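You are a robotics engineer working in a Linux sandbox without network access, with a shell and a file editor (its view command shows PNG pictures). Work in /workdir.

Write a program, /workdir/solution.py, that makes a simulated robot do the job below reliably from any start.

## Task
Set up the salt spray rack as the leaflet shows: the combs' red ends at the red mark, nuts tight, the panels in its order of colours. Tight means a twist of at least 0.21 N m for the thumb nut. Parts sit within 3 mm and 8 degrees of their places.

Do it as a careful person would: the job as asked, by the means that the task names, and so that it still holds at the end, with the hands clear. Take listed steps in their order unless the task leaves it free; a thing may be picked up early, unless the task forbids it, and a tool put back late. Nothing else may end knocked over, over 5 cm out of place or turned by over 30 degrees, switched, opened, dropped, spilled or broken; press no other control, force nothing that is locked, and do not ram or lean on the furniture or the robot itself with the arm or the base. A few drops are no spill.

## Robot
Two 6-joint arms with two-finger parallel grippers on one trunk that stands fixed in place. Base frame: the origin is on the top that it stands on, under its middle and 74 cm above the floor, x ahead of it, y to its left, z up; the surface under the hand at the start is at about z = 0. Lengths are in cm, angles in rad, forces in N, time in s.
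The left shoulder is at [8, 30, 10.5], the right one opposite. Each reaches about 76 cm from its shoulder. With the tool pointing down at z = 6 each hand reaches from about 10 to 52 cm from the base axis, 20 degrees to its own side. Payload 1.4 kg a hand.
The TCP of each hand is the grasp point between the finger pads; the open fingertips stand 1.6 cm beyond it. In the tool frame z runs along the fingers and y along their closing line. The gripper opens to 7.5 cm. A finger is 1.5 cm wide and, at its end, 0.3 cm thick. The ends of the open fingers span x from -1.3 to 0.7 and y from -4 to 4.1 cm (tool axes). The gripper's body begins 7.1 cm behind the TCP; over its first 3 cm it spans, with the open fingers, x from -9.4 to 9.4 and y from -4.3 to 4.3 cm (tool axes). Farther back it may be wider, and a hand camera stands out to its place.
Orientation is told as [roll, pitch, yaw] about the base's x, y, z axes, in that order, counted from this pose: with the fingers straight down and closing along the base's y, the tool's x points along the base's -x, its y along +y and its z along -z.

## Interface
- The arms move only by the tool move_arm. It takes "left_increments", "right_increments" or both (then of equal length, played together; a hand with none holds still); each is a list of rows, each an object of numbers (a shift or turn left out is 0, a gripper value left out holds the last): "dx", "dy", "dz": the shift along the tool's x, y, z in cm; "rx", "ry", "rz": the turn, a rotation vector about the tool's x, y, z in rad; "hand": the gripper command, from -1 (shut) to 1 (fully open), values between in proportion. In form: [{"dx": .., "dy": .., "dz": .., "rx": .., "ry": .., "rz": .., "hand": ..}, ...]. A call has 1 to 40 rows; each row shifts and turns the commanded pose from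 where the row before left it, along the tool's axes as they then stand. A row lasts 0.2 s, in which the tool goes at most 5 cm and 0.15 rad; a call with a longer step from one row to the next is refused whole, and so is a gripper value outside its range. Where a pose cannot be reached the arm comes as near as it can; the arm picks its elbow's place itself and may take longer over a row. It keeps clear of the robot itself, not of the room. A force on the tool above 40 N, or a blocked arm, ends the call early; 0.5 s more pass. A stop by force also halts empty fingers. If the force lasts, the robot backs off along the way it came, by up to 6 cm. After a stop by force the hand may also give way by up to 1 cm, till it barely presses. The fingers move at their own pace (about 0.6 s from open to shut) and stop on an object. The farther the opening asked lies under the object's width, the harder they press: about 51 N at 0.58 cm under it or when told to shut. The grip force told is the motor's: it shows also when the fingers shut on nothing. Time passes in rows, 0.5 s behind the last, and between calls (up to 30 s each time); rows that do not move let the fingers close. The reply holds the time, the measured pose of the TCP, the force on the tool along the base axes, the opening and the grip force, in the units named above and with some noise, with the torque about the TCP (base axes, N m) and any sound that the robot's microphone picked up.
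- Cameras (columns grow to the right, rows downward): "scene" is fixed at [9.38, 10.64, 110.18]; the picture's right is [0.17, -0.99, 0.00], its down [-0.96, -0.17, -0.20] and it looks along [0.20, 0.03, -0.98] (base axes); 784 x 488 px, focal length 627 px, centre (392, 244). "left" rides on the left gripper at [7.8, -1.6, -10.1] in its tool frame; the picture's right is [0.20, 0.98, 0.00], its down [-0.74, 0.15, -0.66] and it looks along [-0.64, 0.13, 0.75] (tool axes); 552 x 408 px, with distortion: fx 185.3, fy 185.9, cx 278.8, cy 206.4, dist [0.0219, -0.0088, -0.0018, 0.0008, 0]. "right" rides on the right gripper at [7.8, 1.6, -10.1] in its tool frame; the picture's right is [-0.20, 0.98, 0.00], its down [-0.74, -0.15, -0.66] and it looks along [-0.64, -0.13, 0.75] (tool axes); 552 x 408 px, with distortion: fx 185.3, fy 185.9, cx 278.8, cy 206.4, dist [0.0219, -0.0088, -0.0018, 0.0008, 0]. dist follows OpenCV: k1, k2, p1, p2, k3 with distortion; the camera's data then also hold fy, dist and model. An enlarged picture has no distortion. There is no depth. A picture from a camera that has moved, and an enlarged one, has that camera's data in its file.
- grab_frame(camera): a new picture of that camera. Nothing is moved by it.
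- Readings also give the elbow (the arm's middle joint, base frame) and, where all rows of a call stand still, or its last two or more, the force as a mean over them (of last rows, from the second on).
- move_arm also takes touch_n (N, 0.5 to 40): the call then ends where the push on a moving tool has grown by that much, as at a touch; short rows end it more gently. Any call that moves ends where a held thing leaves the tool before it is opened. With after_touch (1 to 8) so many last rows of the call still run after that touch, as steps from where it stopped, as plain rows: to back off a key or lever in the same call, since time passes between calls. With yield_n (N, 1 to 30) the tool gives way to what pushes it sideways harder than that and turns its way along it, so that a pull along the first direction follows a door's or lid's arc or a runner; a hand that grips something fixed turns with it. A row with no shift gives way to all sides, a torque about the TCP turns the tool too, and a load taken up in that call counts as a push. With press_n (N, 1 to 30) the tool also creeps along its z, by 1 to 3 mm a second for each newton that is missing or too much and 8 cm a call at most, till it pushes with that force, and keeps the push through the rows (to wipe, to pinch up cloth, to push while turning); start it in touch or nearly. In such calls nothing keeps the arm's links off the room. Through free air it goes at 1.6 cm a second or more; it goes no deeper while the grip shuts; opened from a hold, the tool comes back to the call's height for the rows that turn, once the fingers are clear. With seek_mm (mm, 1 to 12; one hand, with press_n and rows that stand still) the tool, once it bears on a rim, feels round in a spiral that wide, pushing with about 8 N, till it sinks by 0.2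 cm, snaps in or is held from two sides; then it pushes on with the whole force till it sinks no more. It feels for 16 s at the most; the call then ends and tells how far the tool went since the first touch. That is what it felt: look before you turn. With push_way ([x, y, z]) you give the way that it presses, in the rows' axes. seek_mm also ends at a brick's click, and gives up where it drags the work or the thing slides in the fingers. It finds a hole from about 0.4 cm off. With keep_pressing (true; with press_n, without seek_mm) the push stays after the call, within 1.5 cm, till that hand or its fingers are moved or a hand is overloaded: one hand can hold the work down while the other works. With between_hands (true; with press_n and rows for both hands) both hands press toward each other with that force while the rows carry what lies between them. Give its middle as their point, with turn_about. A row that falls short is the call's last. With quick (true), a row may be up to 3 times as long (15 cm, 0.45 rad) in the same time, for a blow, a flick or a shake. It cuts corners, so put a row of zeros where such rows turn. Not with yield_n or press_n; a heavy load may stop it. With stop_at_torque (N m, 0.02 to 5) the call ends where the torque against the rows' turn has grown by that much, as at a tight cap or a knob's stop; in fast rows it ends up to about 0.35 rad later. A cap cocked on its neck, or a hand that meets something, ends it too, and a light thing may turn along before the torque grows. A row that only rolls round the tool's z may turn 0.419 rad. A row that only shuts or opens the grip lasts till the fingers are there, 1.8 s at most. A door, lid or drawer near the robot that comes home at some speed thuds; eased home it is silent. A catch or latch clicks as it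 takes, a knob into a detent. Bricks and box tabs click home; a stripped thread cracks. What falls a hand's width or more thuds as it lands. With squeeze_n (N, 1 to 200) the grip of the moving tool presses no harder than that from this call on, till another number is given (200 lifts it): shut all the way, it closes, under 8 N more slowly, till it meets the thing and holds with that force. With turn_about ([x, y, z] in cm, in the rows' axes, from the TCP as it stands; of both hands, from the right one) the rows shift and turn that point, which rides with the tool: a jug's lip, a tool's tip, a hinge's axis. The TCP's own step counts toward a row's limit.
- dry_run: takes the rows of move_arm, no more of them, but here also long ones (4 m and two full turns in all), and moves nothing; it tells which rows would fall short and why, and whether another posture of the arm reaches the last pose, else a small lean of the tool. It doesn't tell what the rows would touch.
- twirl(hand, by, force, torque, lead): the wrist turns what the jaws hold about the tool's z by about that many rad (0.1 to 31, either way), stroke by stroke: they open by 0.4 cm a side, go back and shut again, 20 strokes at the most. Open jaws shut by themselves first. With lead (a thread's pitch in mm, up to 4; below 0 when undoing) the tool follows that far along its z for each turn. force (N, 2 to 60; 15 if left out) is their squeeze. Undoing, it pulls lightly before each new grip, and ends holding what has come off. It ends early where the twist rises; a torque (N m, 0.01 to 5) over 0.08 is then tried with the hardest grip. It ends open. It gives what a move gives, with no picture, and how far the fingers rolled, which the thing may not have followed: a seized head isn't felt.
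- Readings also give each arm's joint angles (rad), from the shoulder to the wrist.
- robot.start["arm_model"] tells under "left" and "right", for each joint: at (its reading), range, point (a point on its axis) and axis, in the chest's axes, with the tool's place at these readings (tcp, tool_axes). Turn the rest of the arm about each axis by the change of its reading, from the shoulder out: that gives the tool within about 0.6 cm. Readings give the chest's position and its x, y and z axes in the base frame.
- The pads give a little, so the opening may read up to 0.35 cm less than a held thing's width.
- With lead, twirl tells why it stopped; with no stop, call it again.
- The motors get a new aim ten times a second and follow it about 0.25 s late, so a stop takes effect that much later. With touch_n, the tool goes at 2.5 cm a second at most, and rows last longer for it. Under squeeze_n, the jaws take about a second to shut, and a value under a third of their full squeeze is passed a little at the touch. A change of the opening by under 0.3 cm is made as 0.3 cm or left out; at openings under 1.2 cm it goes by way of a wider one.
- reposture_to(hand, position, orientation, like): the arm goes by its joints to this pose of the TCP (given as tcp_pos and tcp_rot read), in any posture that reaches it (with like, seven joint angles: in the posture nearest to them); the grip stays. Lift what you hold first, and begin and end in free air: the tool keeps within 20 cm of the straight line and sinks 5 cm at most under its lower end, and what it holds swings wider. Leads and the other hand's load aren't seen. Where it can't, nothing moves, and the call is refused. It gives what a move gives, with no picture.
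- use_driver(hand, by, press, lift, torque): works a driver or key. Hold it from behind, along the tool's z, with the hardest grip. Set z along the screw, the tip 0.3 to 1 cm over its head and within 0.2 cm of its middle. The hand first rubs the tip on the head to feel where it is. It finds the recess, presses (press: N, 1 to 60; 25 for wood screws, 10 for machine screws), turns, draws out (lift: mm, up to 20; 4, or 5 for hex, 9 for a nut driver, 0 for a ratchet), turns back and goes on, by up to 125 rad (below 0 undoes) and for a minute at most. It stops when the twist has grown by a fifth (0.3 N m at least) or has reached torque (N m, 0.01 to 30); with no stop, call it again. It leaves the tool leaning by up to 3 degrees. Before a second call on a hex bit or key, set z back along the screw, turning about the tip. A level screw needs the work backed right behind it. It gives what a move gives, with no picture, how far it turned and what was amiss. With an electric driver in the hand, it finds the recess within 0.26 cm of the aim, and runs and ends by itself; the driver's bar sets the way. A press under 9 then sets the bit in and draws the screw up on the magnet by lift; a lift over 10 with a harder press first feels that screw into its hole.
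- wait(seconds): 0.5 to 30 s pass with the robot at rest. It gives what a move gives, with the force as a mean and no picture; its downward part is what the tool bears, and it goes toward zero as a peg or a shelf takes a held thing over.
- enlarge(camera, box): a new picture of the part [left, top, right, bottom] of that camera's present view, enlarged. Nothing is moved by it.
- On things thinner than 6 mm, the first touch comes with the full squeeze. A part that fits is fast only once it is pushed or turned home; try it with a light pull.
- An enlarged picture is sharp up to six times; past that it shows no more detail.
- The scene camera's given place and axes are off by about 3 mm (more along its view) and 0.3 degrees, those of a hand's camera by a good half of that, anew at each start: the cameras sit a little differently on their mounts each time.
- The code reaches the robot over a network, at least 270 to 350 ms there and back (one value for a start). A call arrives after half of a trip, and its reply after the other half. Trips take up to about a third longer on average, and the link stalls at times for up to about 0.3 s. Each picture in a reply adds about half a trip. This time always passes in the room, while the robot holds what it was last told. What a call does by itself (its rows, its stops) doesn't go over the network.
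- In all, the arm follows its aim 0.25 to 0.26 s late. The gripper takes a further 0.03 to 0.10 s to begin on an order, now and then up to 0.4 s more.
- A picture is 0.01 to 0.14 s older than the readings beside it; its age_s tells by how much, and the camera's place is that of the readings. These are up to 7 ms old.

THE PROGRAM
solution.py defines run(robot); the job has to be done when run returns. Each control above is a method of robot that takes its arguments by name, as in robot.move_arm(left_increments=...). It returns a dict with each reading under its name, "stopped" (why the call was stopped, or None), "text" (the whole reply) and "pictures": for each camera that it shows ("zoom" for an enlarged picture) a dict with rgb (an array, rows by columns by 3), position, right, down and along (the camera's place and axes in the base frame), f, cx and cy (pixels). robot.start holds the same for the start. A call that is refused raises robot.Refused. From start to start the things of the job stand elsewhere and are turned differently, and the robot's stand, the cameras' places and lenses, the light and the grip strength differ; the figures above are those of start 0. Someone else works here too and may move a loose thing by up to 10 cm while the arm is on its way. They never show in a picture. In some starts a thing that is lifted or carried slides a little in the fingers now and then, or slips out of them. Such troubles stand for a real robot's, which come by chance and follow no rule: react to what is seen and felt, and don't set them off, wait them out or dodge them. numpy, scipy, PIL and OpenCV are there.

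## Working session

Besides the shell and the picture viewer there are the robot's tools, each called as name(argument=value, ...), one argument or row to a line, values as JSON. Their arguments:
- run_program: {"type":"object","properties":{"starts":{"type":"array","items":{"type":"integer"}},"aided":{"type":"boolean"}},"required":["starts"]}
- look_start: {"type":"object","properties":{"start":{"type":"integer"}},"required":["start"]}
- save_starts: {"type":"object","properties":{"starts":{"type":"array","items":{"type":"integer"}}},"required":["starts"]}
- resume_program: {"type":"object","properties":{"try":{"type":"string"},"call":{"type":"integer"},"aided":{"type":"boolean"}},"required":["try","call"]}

Start 0 reads:
t: 0.0
left_tcp_pos: [39.81, 29.37, 11.3]
left_tcp_rot: [-0.015, 0.009, 0.005]
left_force: [-0.1, 0.5, -0.1]
left_ft_torque: [-0.01, -0.03, 0.0]
left_width: 7.5
left_grip_force: 0.1
left_joint angles: [0.009, 0.438, 0.0, 1.337, 1.374, 1.555, 0.014]
left_elbow: [19.19, 29.9, 34.4]
right_tcp_pos: [39.86, -29.39, 12.14]
right_tcp_rot: [0.017, 0.017, -0.007]
right_force: [0.4, 0.7, 0.3]
right_ft_torque: [0.04, -0.03, -0.01]
right_width: 7.5
right_grip_force: 0.0
right_joint angles: [0.009, 0.45, 0.0, 1.288, 1.419, 1.553, 0.014]
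right_elbow: [19.51, -29.89, 34.29]
chest position: [0.01, -0.01, 10.51]
chest axes: [[1.0, 0.0, 0.0], [0.0, 1.0, 0.0], [0.0, 0.0, 1.0]]
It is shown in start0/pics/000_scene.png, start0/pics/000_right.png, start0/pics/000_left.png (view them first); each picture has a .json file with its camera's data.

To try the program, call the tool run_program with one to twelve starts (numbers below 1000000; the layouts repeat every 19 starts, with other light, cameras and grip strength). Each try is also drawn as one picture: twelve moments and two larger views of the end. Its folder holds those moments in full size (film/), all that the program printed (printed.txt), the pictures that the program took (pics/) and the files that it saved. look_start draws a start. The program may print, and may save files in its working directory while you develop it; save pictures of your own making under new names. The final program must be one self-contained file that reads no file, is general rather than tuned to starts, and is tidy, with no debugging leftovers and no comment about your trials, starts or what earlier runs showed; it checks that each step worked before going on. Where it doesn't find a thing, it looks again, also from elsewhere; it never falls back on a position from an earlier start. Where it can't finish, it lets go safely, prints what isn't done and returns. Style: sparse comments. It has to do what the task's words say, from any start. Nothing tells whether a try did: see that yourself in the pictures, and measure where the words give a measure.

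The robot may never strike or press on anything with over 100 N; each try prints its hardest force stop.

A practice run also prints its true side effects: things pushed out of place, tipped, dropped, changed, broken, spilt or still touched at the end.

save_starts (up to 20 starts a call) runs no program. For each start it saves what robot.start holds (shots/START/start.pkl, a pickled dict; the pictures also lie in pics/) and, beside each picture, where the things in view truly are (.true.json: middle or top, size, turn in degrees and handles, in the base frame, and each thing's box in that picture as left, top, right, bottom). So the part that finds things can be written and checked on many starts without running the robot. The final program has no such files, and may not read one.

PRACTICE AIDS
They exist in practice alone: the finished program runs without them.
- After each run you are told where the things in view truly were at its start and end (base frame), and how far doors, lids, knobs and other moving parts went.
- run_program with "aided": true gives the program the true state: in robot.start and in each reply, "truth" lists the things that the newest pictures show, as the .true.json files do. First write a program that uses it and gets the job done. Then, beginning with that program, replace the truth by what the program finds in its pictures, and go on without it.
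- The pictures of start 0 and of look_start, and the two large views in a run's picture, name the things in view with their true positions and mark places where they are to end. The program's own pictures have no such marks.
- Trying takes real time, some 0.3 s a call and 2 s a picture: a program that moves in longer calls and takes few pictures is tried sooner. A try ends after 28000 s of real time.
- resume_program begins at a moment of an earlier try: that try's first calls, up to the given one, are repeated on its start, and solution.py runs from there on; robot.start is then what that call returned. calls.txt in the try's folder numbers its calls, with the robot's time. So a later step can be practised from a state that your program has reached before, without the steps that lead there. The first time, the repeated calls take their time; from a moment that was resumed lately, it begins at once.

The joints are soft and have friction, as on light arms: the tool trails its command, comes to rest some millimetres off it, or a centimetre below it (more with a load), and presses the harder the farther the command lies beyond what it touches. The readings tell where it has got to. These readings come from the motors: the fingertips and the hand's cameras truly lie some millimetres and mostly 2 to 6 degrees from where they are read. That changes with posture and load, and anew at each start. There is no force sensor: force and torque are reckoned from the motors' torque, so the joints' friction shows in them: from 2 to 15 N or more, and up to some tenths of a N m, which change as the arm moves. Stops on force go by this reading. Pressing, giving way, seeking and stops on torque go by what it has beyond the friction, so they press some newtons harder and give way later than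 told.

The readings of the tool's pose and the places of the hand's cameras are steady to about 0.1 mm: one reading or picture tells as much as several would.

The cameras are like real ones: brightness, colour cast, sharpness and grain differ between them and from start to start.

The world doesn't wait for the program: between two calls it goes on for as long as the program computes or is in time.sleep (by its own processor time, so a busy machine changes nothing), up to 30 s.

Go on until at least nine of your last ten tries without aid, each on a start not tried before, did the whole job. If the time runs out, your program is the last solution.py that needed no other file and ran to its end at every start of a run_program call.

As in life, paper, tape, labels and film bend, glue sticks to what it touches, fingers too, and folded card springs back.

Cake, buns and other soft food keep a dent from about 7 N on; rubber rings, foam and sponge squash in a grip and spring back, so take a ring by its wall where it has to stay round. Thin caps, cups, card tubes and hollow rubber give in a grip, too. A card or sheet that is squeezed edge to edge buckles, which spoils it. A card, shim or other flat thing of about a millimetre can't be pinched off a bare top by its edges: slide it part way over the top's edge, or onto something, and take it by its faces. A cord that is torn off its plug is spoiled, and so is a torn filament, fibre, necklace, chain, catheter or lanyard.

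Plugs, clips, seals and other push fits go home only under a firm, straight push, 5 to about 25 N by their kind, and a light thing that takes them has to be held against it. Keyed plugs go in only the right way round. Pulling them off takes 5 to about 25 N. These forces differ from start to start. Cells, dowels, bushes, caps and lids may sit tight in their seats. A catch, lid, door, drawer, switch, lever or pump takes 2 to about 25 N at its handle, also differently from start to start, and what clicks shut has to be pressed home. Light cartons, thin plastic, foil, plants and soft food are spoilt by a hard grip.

```bash
cd /workdir; ls -laR . | head -50; cat start0/pics/*.json; nproc; free -g; python3 -c "import sys, numpy, scipy, cv2, PIL; print(sys.version, numpy.__version__, scipy.__version__, cv2.__version__)"
```

```text
.:
total 16
drwxr-xr-x  4 agent agent 4096 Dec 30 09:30 .
drwxr-xr-x 22 root  root  4096 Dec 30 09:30 ..
drwxr-xr-x  2 agent agent 4096 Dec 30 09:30 pics
drwxr-xr-x  3 agent agent 4096 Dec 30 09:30 start0

./pics:
total 8
drwxr-xr-x 2 agent agent 4096 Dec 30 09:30 .
drwxr-xr-x 4 agent agent 4096 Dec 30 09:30 ..

./start0:
total 12
drwxr-xr-x 3 agent agent 4096 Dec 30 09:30 .
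drwxr-xr-x 4 agent agent 4096 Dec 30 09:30 ..
drwxr-xr-x 2 agent agent 4096 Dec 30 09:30 pics

./start0/pics:
total 1156
drwxr-xr-x 2 agent agent   4096 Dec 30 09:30 .
drwxr-xr-x 3 agent agent   4096 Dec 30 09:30 ..
-rw-r--r-- 1 agent agent    273 Jan  1  1970 000_left.json
-rw-r--r-- 1 agent agent 276276 Jan  1  1970 000_left.png
-rw-r--r-- 1 agent agent    276 Jan  1  1970 000_right.json
-rw-r--r-- 1 agent agent 313481 Jan  1  1970 000_right.png
-rw-r--r-- 1 agent agent    191 Jan  1  1970 000_scene.json
-rw-r--r-- 1 agent agent 565646 Jan  1  1970 000_scene.png
{"position": [32.23, 27.93, 21.52], "right": [-0.2096, 0.9777, -0.014], "down": [0.7423, 0.1683, 0.6486], "along": [0.6364, 0.1255, -0.761], "f": 185.3, "cx": 278.8, "cy": 206.4, "fy": 185.9, "dist": [0.0219, -0.0088, -0.0018, 0.0008, 0], "model": "radial", "age_s": 0.028}{"position": [32.31, -27.83, 22.52], "right": [0.2086, 0.9779, 0.0119], "down": [0.7479, -0.1673, 0.6423], "along": [0.6302, -0.1252, -0.7663], "f": 185.3, "cx": 278.8, "cy": 206.4, "fy": 185.9, "dist": [0.0219, -0.0088, -0.0018, 0.0008, 0], "model": "radial", "age_s": 0.022}{"position": [9.38, 10.64, 110.18], "right": [0.1709, -0.9853, 0.0], "down": [-0.9648, -0.1673, -0.203], "along": [0.2, 0.0347, -0.9792], "f": 627.3, "cx": 392.0, "cy": 244.0, "age_s": 0.066}2
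               total        used        free      shared  buff/cache   available
Mem:               3           0           3           0           0           3
Swap:              0           0           0
3.13.15 (main, Aug  5 2026, 12:25:43) [GCC 15.3.0] 2.3.5 1.16.1 4.12.0
```

View /workdir/start0/pics/000_scene.png

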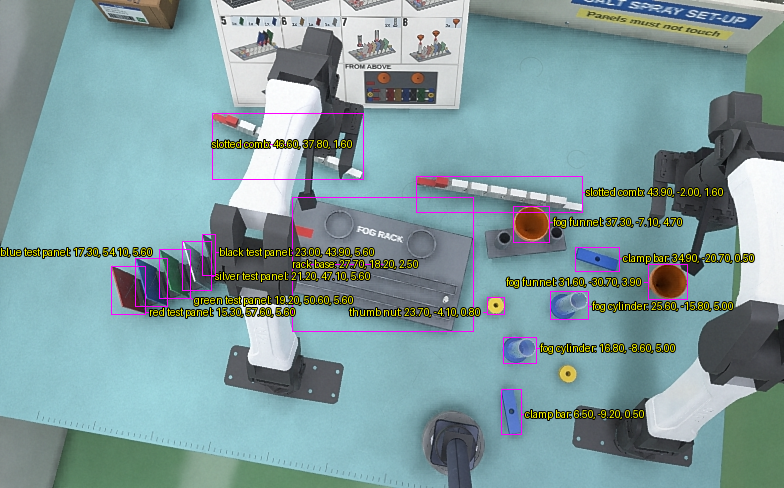

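View /workdir/start0/pics/000_left.png

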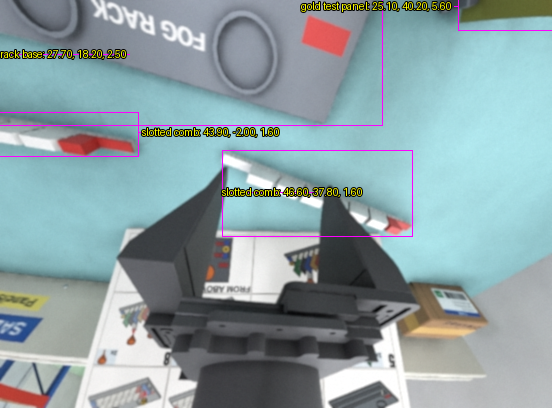

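View /workdir/start0/pics/000_right.png

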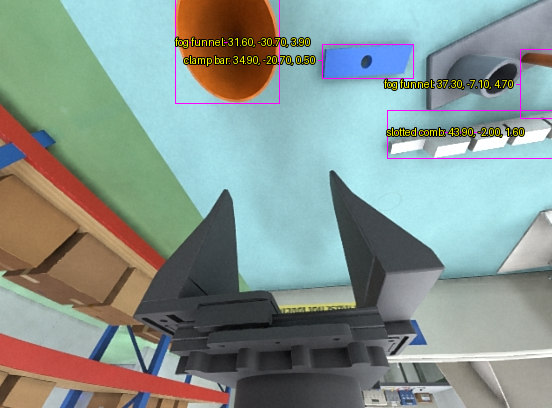

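save_starts(
  starts=[0,1,2,3,4,5,6,7,8,9,10,11,12,13,14,15,16,17,18],
)

```text
shots/0: start.pkl, pics/000_scene.true.json, pics/000_right.true.json, pics/000_left.true.json
shots/1: start.pkl, pics/000_scene.true.json, pics/000_right.true.json, pics/000_left.true.json
shots/2: start.pkl, pics/000_scene.true.json, pics/000_right.true.json, pics/000_left.true.json
shots/3: start.pkl, pics/000_scene.true.json, pics/000_right.true.json, pics/000_left.true.json
shots/4: start.pkl, pics/000_scene.true.json, pics/000_right.true.json, pics/000_left.true.json
shots/5: start.pkl, pics/000_scene.true.json, pics/000_right.true.json, pics/000_left.true.json
shots/6: start.pkl, pics/000_scene.true.json, pics/000_right.true.json, pics/000_left.true.json
shots/7: start.pkl, pics/000_scene.true.json, pics/000_right.true.json, pics/000_left.true.json
shots/8: start.pkl, pics/000_scene.true.json, pics/000_right.true.json, pics/000_left.true.json
shots/9: start.pkl, pics/000_scene.true.json, pics/000_right.true.json, pics/000_left.true.json
shots/10: start.pkl, pics/000_scene.true.json, pics/000_right.true.json, pics/000_left.true.json
shots/11: start.pkl, pics/000_scene.true.json, pics/000_right.true.json, pics/000_left.true.json
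shots/12: start.pkl, pics/000_scene.true.json, pics/000_right.true.json, pics/000_left.true.json
shots/13: start.pkl, pics/000_scene.true.json, pics/000_right.true.json, pics/000_left.true.json
shots/14: start.pkl, pics/000_scene.true.json, pics/000_right.true.json, pics/000_left.true.json
shots/15: start.pkl, pics/000_scene.true.json, pics/000_right.true.json, pics/000_left.true.json
shots/16: start.pkl, pics/000_scene.true.json, pics/000_right.true.json, pics/000_left.true.json
shots/17: start.pkl, pics/000_scene.true.json, pics/000_right.true.json, pics/000_left.true.json
shots/18: start.pkl, pics/000_scene.true.json, pics/000_right.true.json, pics/000_left.true.json
```

look_start(
  start=1,
)

```text
t: 0.0
left_tcp_pos: [39.8, 29.34, 11.56]
left_tcp_rot: [-0.012, 0.009, 0.007]
left_force: [-0.1, -0.1, -0.7]
left_ft_torque: [-0.03, -0.02, 0.0]
left_width: 7.5
left_grip_force: 0.0
left_joint angles: [0.01, 0.438, 0.0, 1.328, 1.384, 1.559, 0.017]
left_elbow: [19.2, 29.91, 34.41]
right_tcp_pos: [39.87, -29.31, 12.3]
right_tcp_rot: [0.016, 0.012, -0.005]
right_force: [1.1, -0.1, 0.8]
right_ft_torque: [0.03, -0.01, -0.01]
right_width: 7.5
right_grip_force: 0.1
right_joint angles: [0.01, 0.447, 0.0, 1.286, 1.421, 1.555, 0.016]
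right_elbow: [19.39, -29.91, 34.28]
chest position: [-0.0, -0.01, 10.5]
chest axes: [[1.0, 0.0, 0.0], [0.0, 1.0, 0.0], [0.0, 0.0, 1.0]]
pictures: runs/002_start1/pics/000_scene.png, runs/002_start1/pics/000_right.png, runs/002_start1/pics/000_left.png
```

```bash
cd /workdir; ls -R shots/0 runs; cat shots/0/pics/000_scene.true.json; echo; python3 -c "
import pickle
s=pickle.load(open('shots/0/start.pkl','rb'))
for k,v in s.items():
    if k=='pictures':
        for c,p in v.items():
            print(c,{a:(b if a!='rgb' else b.shape) for a,b in p.items()})
    else: print(k,':',v)
"
```

```text
runs:
002_start1

runs/002_start1:
pics

runs/002_start1/pics:
000_left.json
000_left.png
000_right.json
000_right.png
000_scene.json
000_scene.png

shots/0:
pics
start.pkl

shots/0/pics:
000_left.json
000_left.png
000_left.true.json
000_right.json
000_right.png
000_right.true.json
000_scene.json
000_scene.png
000_scene.true.json
{"time_s": 0.0, "things": [{"name": "rack base", "centre": [27.7, 18.2, 2.5], "size": [32.4, 17.0, 4.9], "yaw": -94.0, "tilt": 0, "foot_top_z": [0.0, 4.9], "box": [292, 197, 473, 331]}, {"name": "slotted comb", "centre": [46.6, 37.8, 1.6], "size": [30.0, 1.2, 3.2], "yaw": -103.0, "tilt": 0, "foot_top_z": [0.0, 3.2], "box": [212, 113, 363, 179]}, {"name": "clamp bar", "centre": [34.9, -20.7, 0.5], "size": [2.0, 7.2, 1.0], "yaw": 171.0, "tilt": 0, "foot_top_z": [0.0, 1.0], "box": [575, 247, 619, 271]}, {"name": "slotted comb", "centre": [43.9, -2.0, 1.6], "size": [30.0, 1.2, 3.2], "yaw": -90.0, "tilt": 0, "foot_top_z": [0.0, 3.2], "box": [416, 176, 582, 212]}, {"name": "clamp bar", "centre": [6.5, -9.2, 0.5], "size": [2.0, 7.2, 1.0], "yaw": 108.0, "tilt": 0, "foot_top_z": [0.0, 1.0], "box": [501, 389, 521, 434]}, {"name": "silver test panel", "centre": [21.2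, 47.1, 5.6], "size": [0.2, 7.0, 10.0], "yaw": -61.0, "tilt": 2, "foot_top_z": [0.6, 10.6], "box": [182, 241, 211, 290]}, {"name": "red test panel", "centre": [15.3, 57.6, 5.6], "size": [0.2, 7.0, 10.0], "yaw": -61.0, "tilt": 2, "foot_top_z": [0.6, 10.6], "box": [111, 266, 145, 314]}, {"name": "gold test panel", "centre": [25.1, 40.2, 5.6], "size": [0.2, 7.0, 10.0], "yaw": -61.0, "tilt": 2, "foot_top_z": [0.6, 10.6]}, {"name": "blue test panel", "centre": [17.3, 54.1, 5.6], "size": [0.2, 7.0, 10.0], "yaw": -61.0, "tilt": 2, "foot_top_z": [0.6, 10.6], "box": [135, 258, 167, 306]}, {"name": "black test panel", "centre": [23.0, 43.9, 5.6], "size": [0.2, 7.0, 10.0], "yaw": -61.0, "tilt": 2, "foot_top_z": [0.6, 10.6], "box": [202, 234, 215, 275]}, {"name": "green test panel", "centre": [19.2, 50.6, 5.6], "size": [0.2, 7.0, 10.0], "yaw": -61.0, "tilt": 2, "foot_top_z": [0.6, 10.6], "box": [159, 249, 190, 298]}, {"name": "fog cylinder", "centre": [16.8, -8.6, 5.0], "size": [4.4, 4.4, 10.0], "yaw": 79.0, "tilt": 0, "foot_top_z": [0.0, 10.0], "box": [503, 337, 536, 363]}, {"name": "fog funnel", "centre": [37.3, -7.1, 4.7], "size": [5.8, 5.8, 7.8], "yaw": 45.0, "tilt": 0, "foot_top_z": [0.8, 8.6], "box": [513, 206, 549, 242]}, {"name": "fog cylinder", "centre": [25.6, -15.8, 5.0], "size": [4.4, 4.4, 10.0], "yaw": 75.0, "tilt": 0, "foot_top_z": [0.0, 10.0], "box": [550, 291, 588, 319]}, {"name": "fog funnel", "centre": [31.6, -30.7, 3.9], "size": [5.8, 5.8, 7.8], "yaw": -169.0, "tilt": 0, "foot_top_z": [0.0, 7.8], "box": [648, 264, 687, 299]}, {"name": "thumb nut", "centre": [23.7, -4.1, 0.8], "size": [2.8, 2.8, 1.6], "yaw": -50.0, "tilt": 0, "foot_top_z": [0.0, 1.6], "box": [487, 297, 504, 314]}]}
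stopped : None
text : t: 0.0
left_tcp_pos: [39.81, 29.37, 11.3]
left_tcp_rot: [-0.015, 0.009, 0.005]
left_force: [-0.1, 0.5, -0.1]
left_ft_torque: [-0.01, -0.03, 0.0]
left_width: 7.5
left_grip_force: 0.1
left_joint angles: [0.009, 0.438, 0.0, 1.337, 1.374, 1.555, 0.014]
left_elbow: [19.19, 29.9, 34.4]
right_tcp_pos: [39.86, -29.39, 12.14]
right_tcp_rot: [0.017, 0.017, -0.007]
right_force: [0.4, 0.7, 0.3]
right_ft_torque: [0.04, -0.03, -0.01]
right_width: 7.5
right_grip_force: 0.0
right_joint angles: [0.009, 0.45, 0.0, 1.288, 1.419, 1.553, 0.014]
right_elbow: [19.51, -29.89, 34.29]
chest position: [0.01, -0.01, 10.51]
chest axes: [[1.0, 0.0, 0.0], [0.0, 1.0, 0.0], [0.0, 0.0, 1.0]]
t : 0.0
left_tcp_pos : [39.81, 29.37, 11.3]
left_tcp_rot : [-0.015, 0.009, 0.005]
left_force : [-0.1, 0.5, -0.1]
left_ft_torque : [-0.01, -0.03, 0.0]
left_width : 7.5
left_grip_force : 0.1
left_joint angles : [0.009, 0.438, 0.0, 1.337, 1.374, 1.555, 0.014]
left_elbow : [19.19, 29.9, 34.4]
right_tcp_pos : [39.86, -29.39, 12.14]
right_tcp_rot : [0.017, 0.017, -0.007]
right_force : [0.4, 0.7, 0.3]
right_ft_torque : [0.04, -0.03, -0.01]
right_width : 7.5
right_grip_force : 0.0
right_joint angles : [0.009, 0.45, 0.0, 1.288, 1.419, 1.553, 0.014]
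right_elbow : [19.51, -29.89, 34.29]
chest position : [0.01, -0.01, 10.51]
chest axes : [[1.0, 0.0, 0.0], [0.0, 1.0, 0.0], [0.0, 0.0, 1.0]]
scene {'position': array([  9.38,  10.64, 110.18]), 'right': array([ 0.1709, -0.9853,  0.    ]), 'down': array([-0.9648, -0.1673, -0.203 ]), 'along': array([ 0.2   ,  0.0347, -0.9792]), 'f': 627.3, 'cx': 392.0, 'cy': 244.0, 'age_s': 0.066, 'rgb': (488, 784, 3)}
right {'position': array([ 32.31, -27.83,  22.52]), 'right': array([0.2086, 0.9779, 0.0119]), 'down': array([ 0.7479, -0.1673,  0.6423]), 'along': array([ 0.6302, -0.1252, -0.7663]), 'f': 185.3, 'cx': 278.8, 'cy': 206.4, 'fy': 185.9, 'dist': array([ 0.0219, -0.0088, -0.0018,  0.0008,  0.    ]), 'model': 'radial', 'age_s': 0.022, 'rgb': (408, 552, 3)}
left {'position': array([32.23, 27.93, 21.52]), 'right': array([-0.2096,  0.9777, -0.014 ]), 'down': array([0.7423, 0.1683, 0.6486]), 'along': array([ 0.6364,  0.1255, -0.761 ]), 'f': 185.3, 'cx': 278.8, 'cy': 206.4, 'fy': 185.9, 'dist': array([ 0.0219, -0.0088, -0.0018,  0.0008,  0.    ]), 'model': 'radial', 'age_s': 0.028, 'rgb': (408, 552, 3)}
arm_model : {'left': {'at': [0.00908, 0.43843, 0.0, 1.3371, 1.3741, 1.55579, 0.01484], 'range': [[-2.58309, 3.01942], [-1.53589, 2.05949], [0.0, 0.0], [0.03491, 3.05433], [-1.53589, 1.53589], [0.03491, 3.10669], [-2.05949, 2.05949]], 'point': [[6.0, 30.0, -4.09], [8.0, 29.98, 0.0], [8.0, 29.98, 0.0], [19.21, 29.88, 23.91], [44.42, 29.65, 24.8], [48.3, 29.62, 17.37], [44.33, 29.6, 13.87]], 'axis': [[0.0, 0.0, -1.0], [0.0091, 1.0, 0.0], [0.0, 0.0, 0.0], [0.0091, 1.0, 0.0], [0.0091, 1.0, 0.0], [0.9999, -0.0091, -0.0081], [0.0082, 0.0149, 0.9999]], 'slides': [False, False, False, False, False, False, False], 'tcp': [39.82, 29.38, 0.81], 'tool_axes': [[-1.0, -0.0057, 0.0083], [-0.0058, 0.9999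, -0.0148], [-0.0082, -0.0149, -0.9999]]}, 'right': {'at': [0.00803, 0.45047, 0.0, 1.28788, 1.41983, 1.55387, 0.01449], 'range': [[-2.58309, 3.01942], [-1.53589, 2.05949], [0.0, 0.0], [0.03491, 3.05433], [-1.53589, 1.53589], [0.03491, 3.10669], [-2.05949, 2.05949]], 'point': [[6.0, -30.0, -4.09], [8.0, -29.98, 0.0], [8.0, -29.98, 0.0], [19.49, -29.89, 23.77], [44.65, -29.69, 25.6], [48.48, -29.66, 18.13], [44.47, -29.63, 14.67]], 'axis': [[0.0, 0.0, 1.0], [-0.0079, 1.0, 0.0], [0.0, 0.0, 0.0], [-0.0079, 1.0, 0.0], [-0.0079, 1.0, 0.0], [-0.9998, -0.0079, 0.0167], [-0.0168, 0.0168, -0.9997]], 'slides': [False, False, False, False, False, False, False], 'tcp': [39.85, -29.39, 1.65], 'tool_axes': [[-0.9998, 0.0066, 0.0169], [0.0069, 0.9998, 0.0167], [-0.0168, 0.0168, -0.9997]]}}
```

View /workdir/runs/002_start1/pics/000_scene.png

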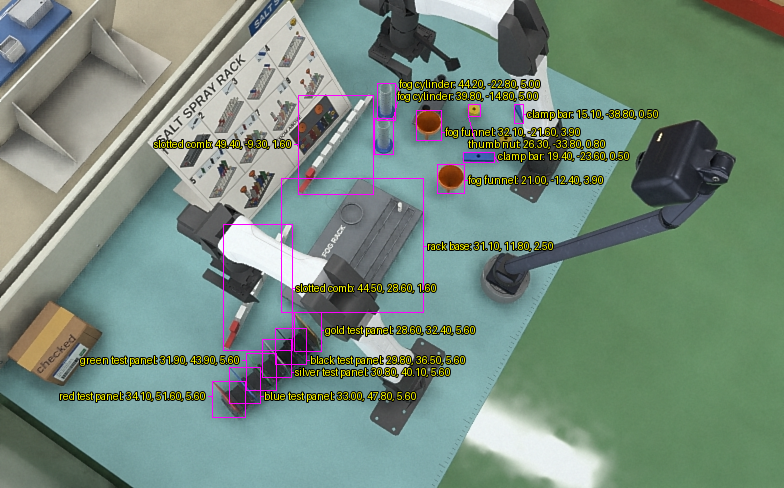

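```bash
cd /workdir; mkdir -p view; python3 -c "
import pickle, numpy as np, cv2, json
ims=[]
for i in range(19):
    s=pickle.load(open(f'shots/{i}/start.pkl','rb'))
    p=s['pictures']['scene']
    im=p['rgb'][:,:,::-1].copy()
    print(i,p['position'],p['along'],p['right'],p['f'],im.shape,[k for k in p], s['pictures']['left']['f'],s['pictures']['left']['rgb'].shape, s['left_tcp_pos'],s['right_tcp_pos'], s['chest position'])
    cv2.putText(im,str(i),(10,30),0,1,(0,0,255),2)
    ims.append(cv2.resize(im,(784,488)))
ims.append(ims[0]*0)
for k in range(5):
    g=ims[4*k:4*k+4]
    cv2.imwrite(f'view/sheet{k}.png',np.vstack([np.hstack(g[:2]),np.hstack(g[2:])]))
"
```

```text
0 [  9.38  10.64 110.18] [ 0.2     0.0347 -0.9792] [ 0.1709 -0.9853  0.    ] 627.3 (488, 784, 3) ['position', 'right', 'down', 'along', 'f', 'cx', 'cy', 'age_s', 'rgb'] 185.3 (408, 552, 3) [39.81, 29.37, 11.3] [39.86, -29.39, 12.14] [0.01, -0.01, 10.51]
1 [ -2.17  51.   139.14] [ 0.1894 -0.3094 -0.9319] [-0.8529 -0.522   0.    ] 670.4 (488, 784, 3) ['position', 'right', 'down', 'along', 'f', 'cx', 'cy', 'age_s', 'rgb'] 185.3 (408, 552, 3) [39.8, 29.34, 11.56] [39.87, -29.31, 12.3] [-0.0, -0.01, 10.5]
2 [-16.24  19.78 144.23] [ 0.3148  0.0149 -0.949 ] [ 0.0471 -0.9989  0.    ] 670.4 (488, 784, 3) ['position', 'right', 'down', 'along', 'f', 'cx', 'cy', 'age_s', 'rgb'] 185.3 (408, 552, 3) [39.73, 29.3, 11.35] [39.85, -29.36, 12.21] [-0.01, -0.0, 10.5]
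3 [-14.32  51.75  98.13] [ 0.3115 -0.4191 -0.8528] [-0.8026 -0.5966  0.    ] 538.3 (488, 784, 3) ['position', 'right', 'down', 'along', 'f', 'cx', 'cy', 'age_s', 'rgb'] 185.3 (408, 552, 3) [39.94, 29.33, 11.24] [39.76, -29.4, 12.11] [0.01, 0.01, 10.5]
4 [  5.87  19.36 113.97] [ 0.2126 -0.016  -0.977 ] [-0.075  -0.9972  0.    ] 642.8 (488, 784, 3) ['position', 'right', 'down', 'along', 'f', 'cx', 'cy', 'age_s', 'rgb'] 185.3 (408, 552, 3) [39.82, 29.3, 11.25] [39.78, -29.32, 12.12] [0.01, 0.02, 10.5]
5 [-22.89  87.39  70.68] [ 0.5484 -0.5613 -0.6198] [-0.7153 -0.6988  0.    ] 631.8 (488, 784, 3) ['position', 'right', 'down', 'along', 'f', 'cx', 'cy', 'age_s', 'rgb'] 185.3 (408, 552, 3) [39.86, 29.27, 11.34] [39.74, -29.34, 12.15] [0.0, -0.0, 10.52]
6 [  6.53  15.38 115.13] [ 0.115   0.0032 -0.9934] [ 0.0281 -0.9996  0.    ] 533.5 (488, 784, 3) ['position', 'right', 'down', 'along', 'f', 'cx', 'cy', 'age_s', 'rgb'] 185.3 (408, 552, 3) [39.9, 29.34, 11.29] [39.75, -29.46, 12.12] [0.01, 0.01, 10.5]
7 [ -0.42 -50.57 112.05] [ 0.2527  0.2042 -0.9458] [ 0.6285 -0.7778  0.    ] 537.5 (488, 784, 3) ['position', 'right', 'down', 'along', 'f', 'cx', 'cy', 'age_s', 'rgb'] 185.3 (408, 552, 3) [39.76, 29.31, 11.16] [39.85, -29.51, 12.13] [0.01, 0.01, 10.52]
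8 [ -70.24 -109.     44.37] [ 0.7265  0.6414 -0.2466] [ 0.6618 -0.7497  0.    ] 670.4 (488, 784, 3) ['position', 'right', 'down', 'along', 'f', 'cx', 'cy', 'age_s', 'rgb'] 185.3 (408, 552, 3) [39.81, 29.37, 11.55] [39.75, -29.47, 12.32] [0.0, -0.01, 10.51]
9 [-24.18  94.67  69.99] [ 0.5246 -0.6184 -0.5852] [-0.7626 -0.6469  0.    ] 575.9 (488, 784, 3) ['position', 'right', 'down', 'along', 'f', 'cx', 'cy', 'age_s', 'rgb'] 185.3 (408, 552, 3) [39.78, 29.39, 11.32] [39.81, -29.4, 12.14] [0.01, -0.01, 10.49]
10 [-13.63 -32.51 140.9 ] [ 0.3036  0.1202 -0.9452] [ 0.3681 -0.9298  0.    ] 670.4 (488, 784, 3) ['position', 'right', 'down', 'along', 'f', 'cx', 'cy', 'age_s', 'rgb'] 185.3 (408, 552, 3) [39.7, 29.33, 10.45] [39.83, -29.36, 12.16] [-0.0, 0.01, 10.5]
11 [  1.25 -31.87 117.21] [ 0.2399  0.049  -0.9696] [ 0.2003 -0.9797  0.    ] 642.7 (488, 784, 3) ['position', 'right', 'down', 'along', 'f', 'cx', 'cy', 'age_s', 'rgb'] 185.3 (408, 552, 3) [39.78, 29.33, 11.35] [39.92, -29.39, 12.15] [-0.0, 0.01, 10.5]
12 [-13.91  94.19  72.73] [ 0.4391 -0.6444 -0.626 ] [-0.8264 -0.5631  0.    ] 495.5 (488, 784, 3) ['position', 'right', 'down', 'along', 'f', 'cx', 'cy', 'age_s', 'rgb'] 185.3 (408, 552, 3) [39.72, 29.34, 11.29] [39.78, -29.44, 12.11] [0.02, 0.02, 10.51]
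13 [ -3.45 -24.59 110.82] [ 0.3081  0.0249 -0.951 ] [ 0.0806 -0.9967  0.    ] 625.3 (488, 784, 3) ['position', 'right', 'down', 'along', 'f', 'cx', 'cy', 'age_s', 'rgb'] 185.3 (408, 552, 3) [39.77, 29.29, 11.23] [39.86, -29.41, 12.09] [0.02, -0.01, 10.49]
14 [-9.33  1.39 63.01] [ 0.5083  0.1065 -0.8546] [ 0.205  -0.9788  0.    ] 308.9 (488, 784, 3) ['position', 'right', 'down', 'along', 'f', 'cx', 'cy', 'age_s', 'rgb'] 185.3 (408, 552, 3) [39.86, 29.43, 11.35] [39.82, -29.39, 12.2] [-0.01, 0.0, 10.49]
15 [10.67 55.79 85.31] [ 0.1456 -0.6364 -0.7575] [-0.9748 -0.2231  0.    ] 437.3 (488, 784, 3) ['position', 'right', 'down', 'along', 'f', 'cx', 'cy', 'age_s', 'rgb'] 185.3 (408, 552, 3) [39.81, 29.37, 10.63] [39.83, -29.38, 12.43] [0.0, 0.01, 10.5]
16 [  8.08 -23.65 111.09] [ 0.1591  0.0923 -0.9829] [ 0.5016 -0.8651  0.    ] 466.3 (488, 784, 3) ['position', 'right', 'down', 'along', 'f', 'cx', 'cy', 'age_s', 'rgb'] 185.3 (408, 552, 3) [39.89, 29.3, 11.92] [39.74, -29.34, 12.27] [-0.01, 0.01, 10.5]
17 [-42.13 -31.34  69.29] [ 0.617   0.4959 -0.6111] [ 0.6265 -0.7795  0.    ] 615.5 (488, 784, 3) ['position', 'right', 'down', 'along', 'f', 'cx', 'cy', 'age_s', 'rgb'] 185.3 (408, 552, 3) [39.83, 29.3, 11.33] [39.8, -29.39, 12.18] [-0.0, -0.01, 10.49]
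18 [ -4.87  -3.48 147.52] [ 0.2003  0.1625 -0.9662] [ 0.6302 -0.7765  0.    ] 670.4 (488, 784, 3) ['position', 'right', 'down', 'along', 'f', 'cx', 'cy', 'age_s', 'rgb'] 185.3 (408, 552, 3) [39.83, 29.3, 11.69] [39.81, -29.42, 12.13] [0.0, -0.0, 10.5]
```

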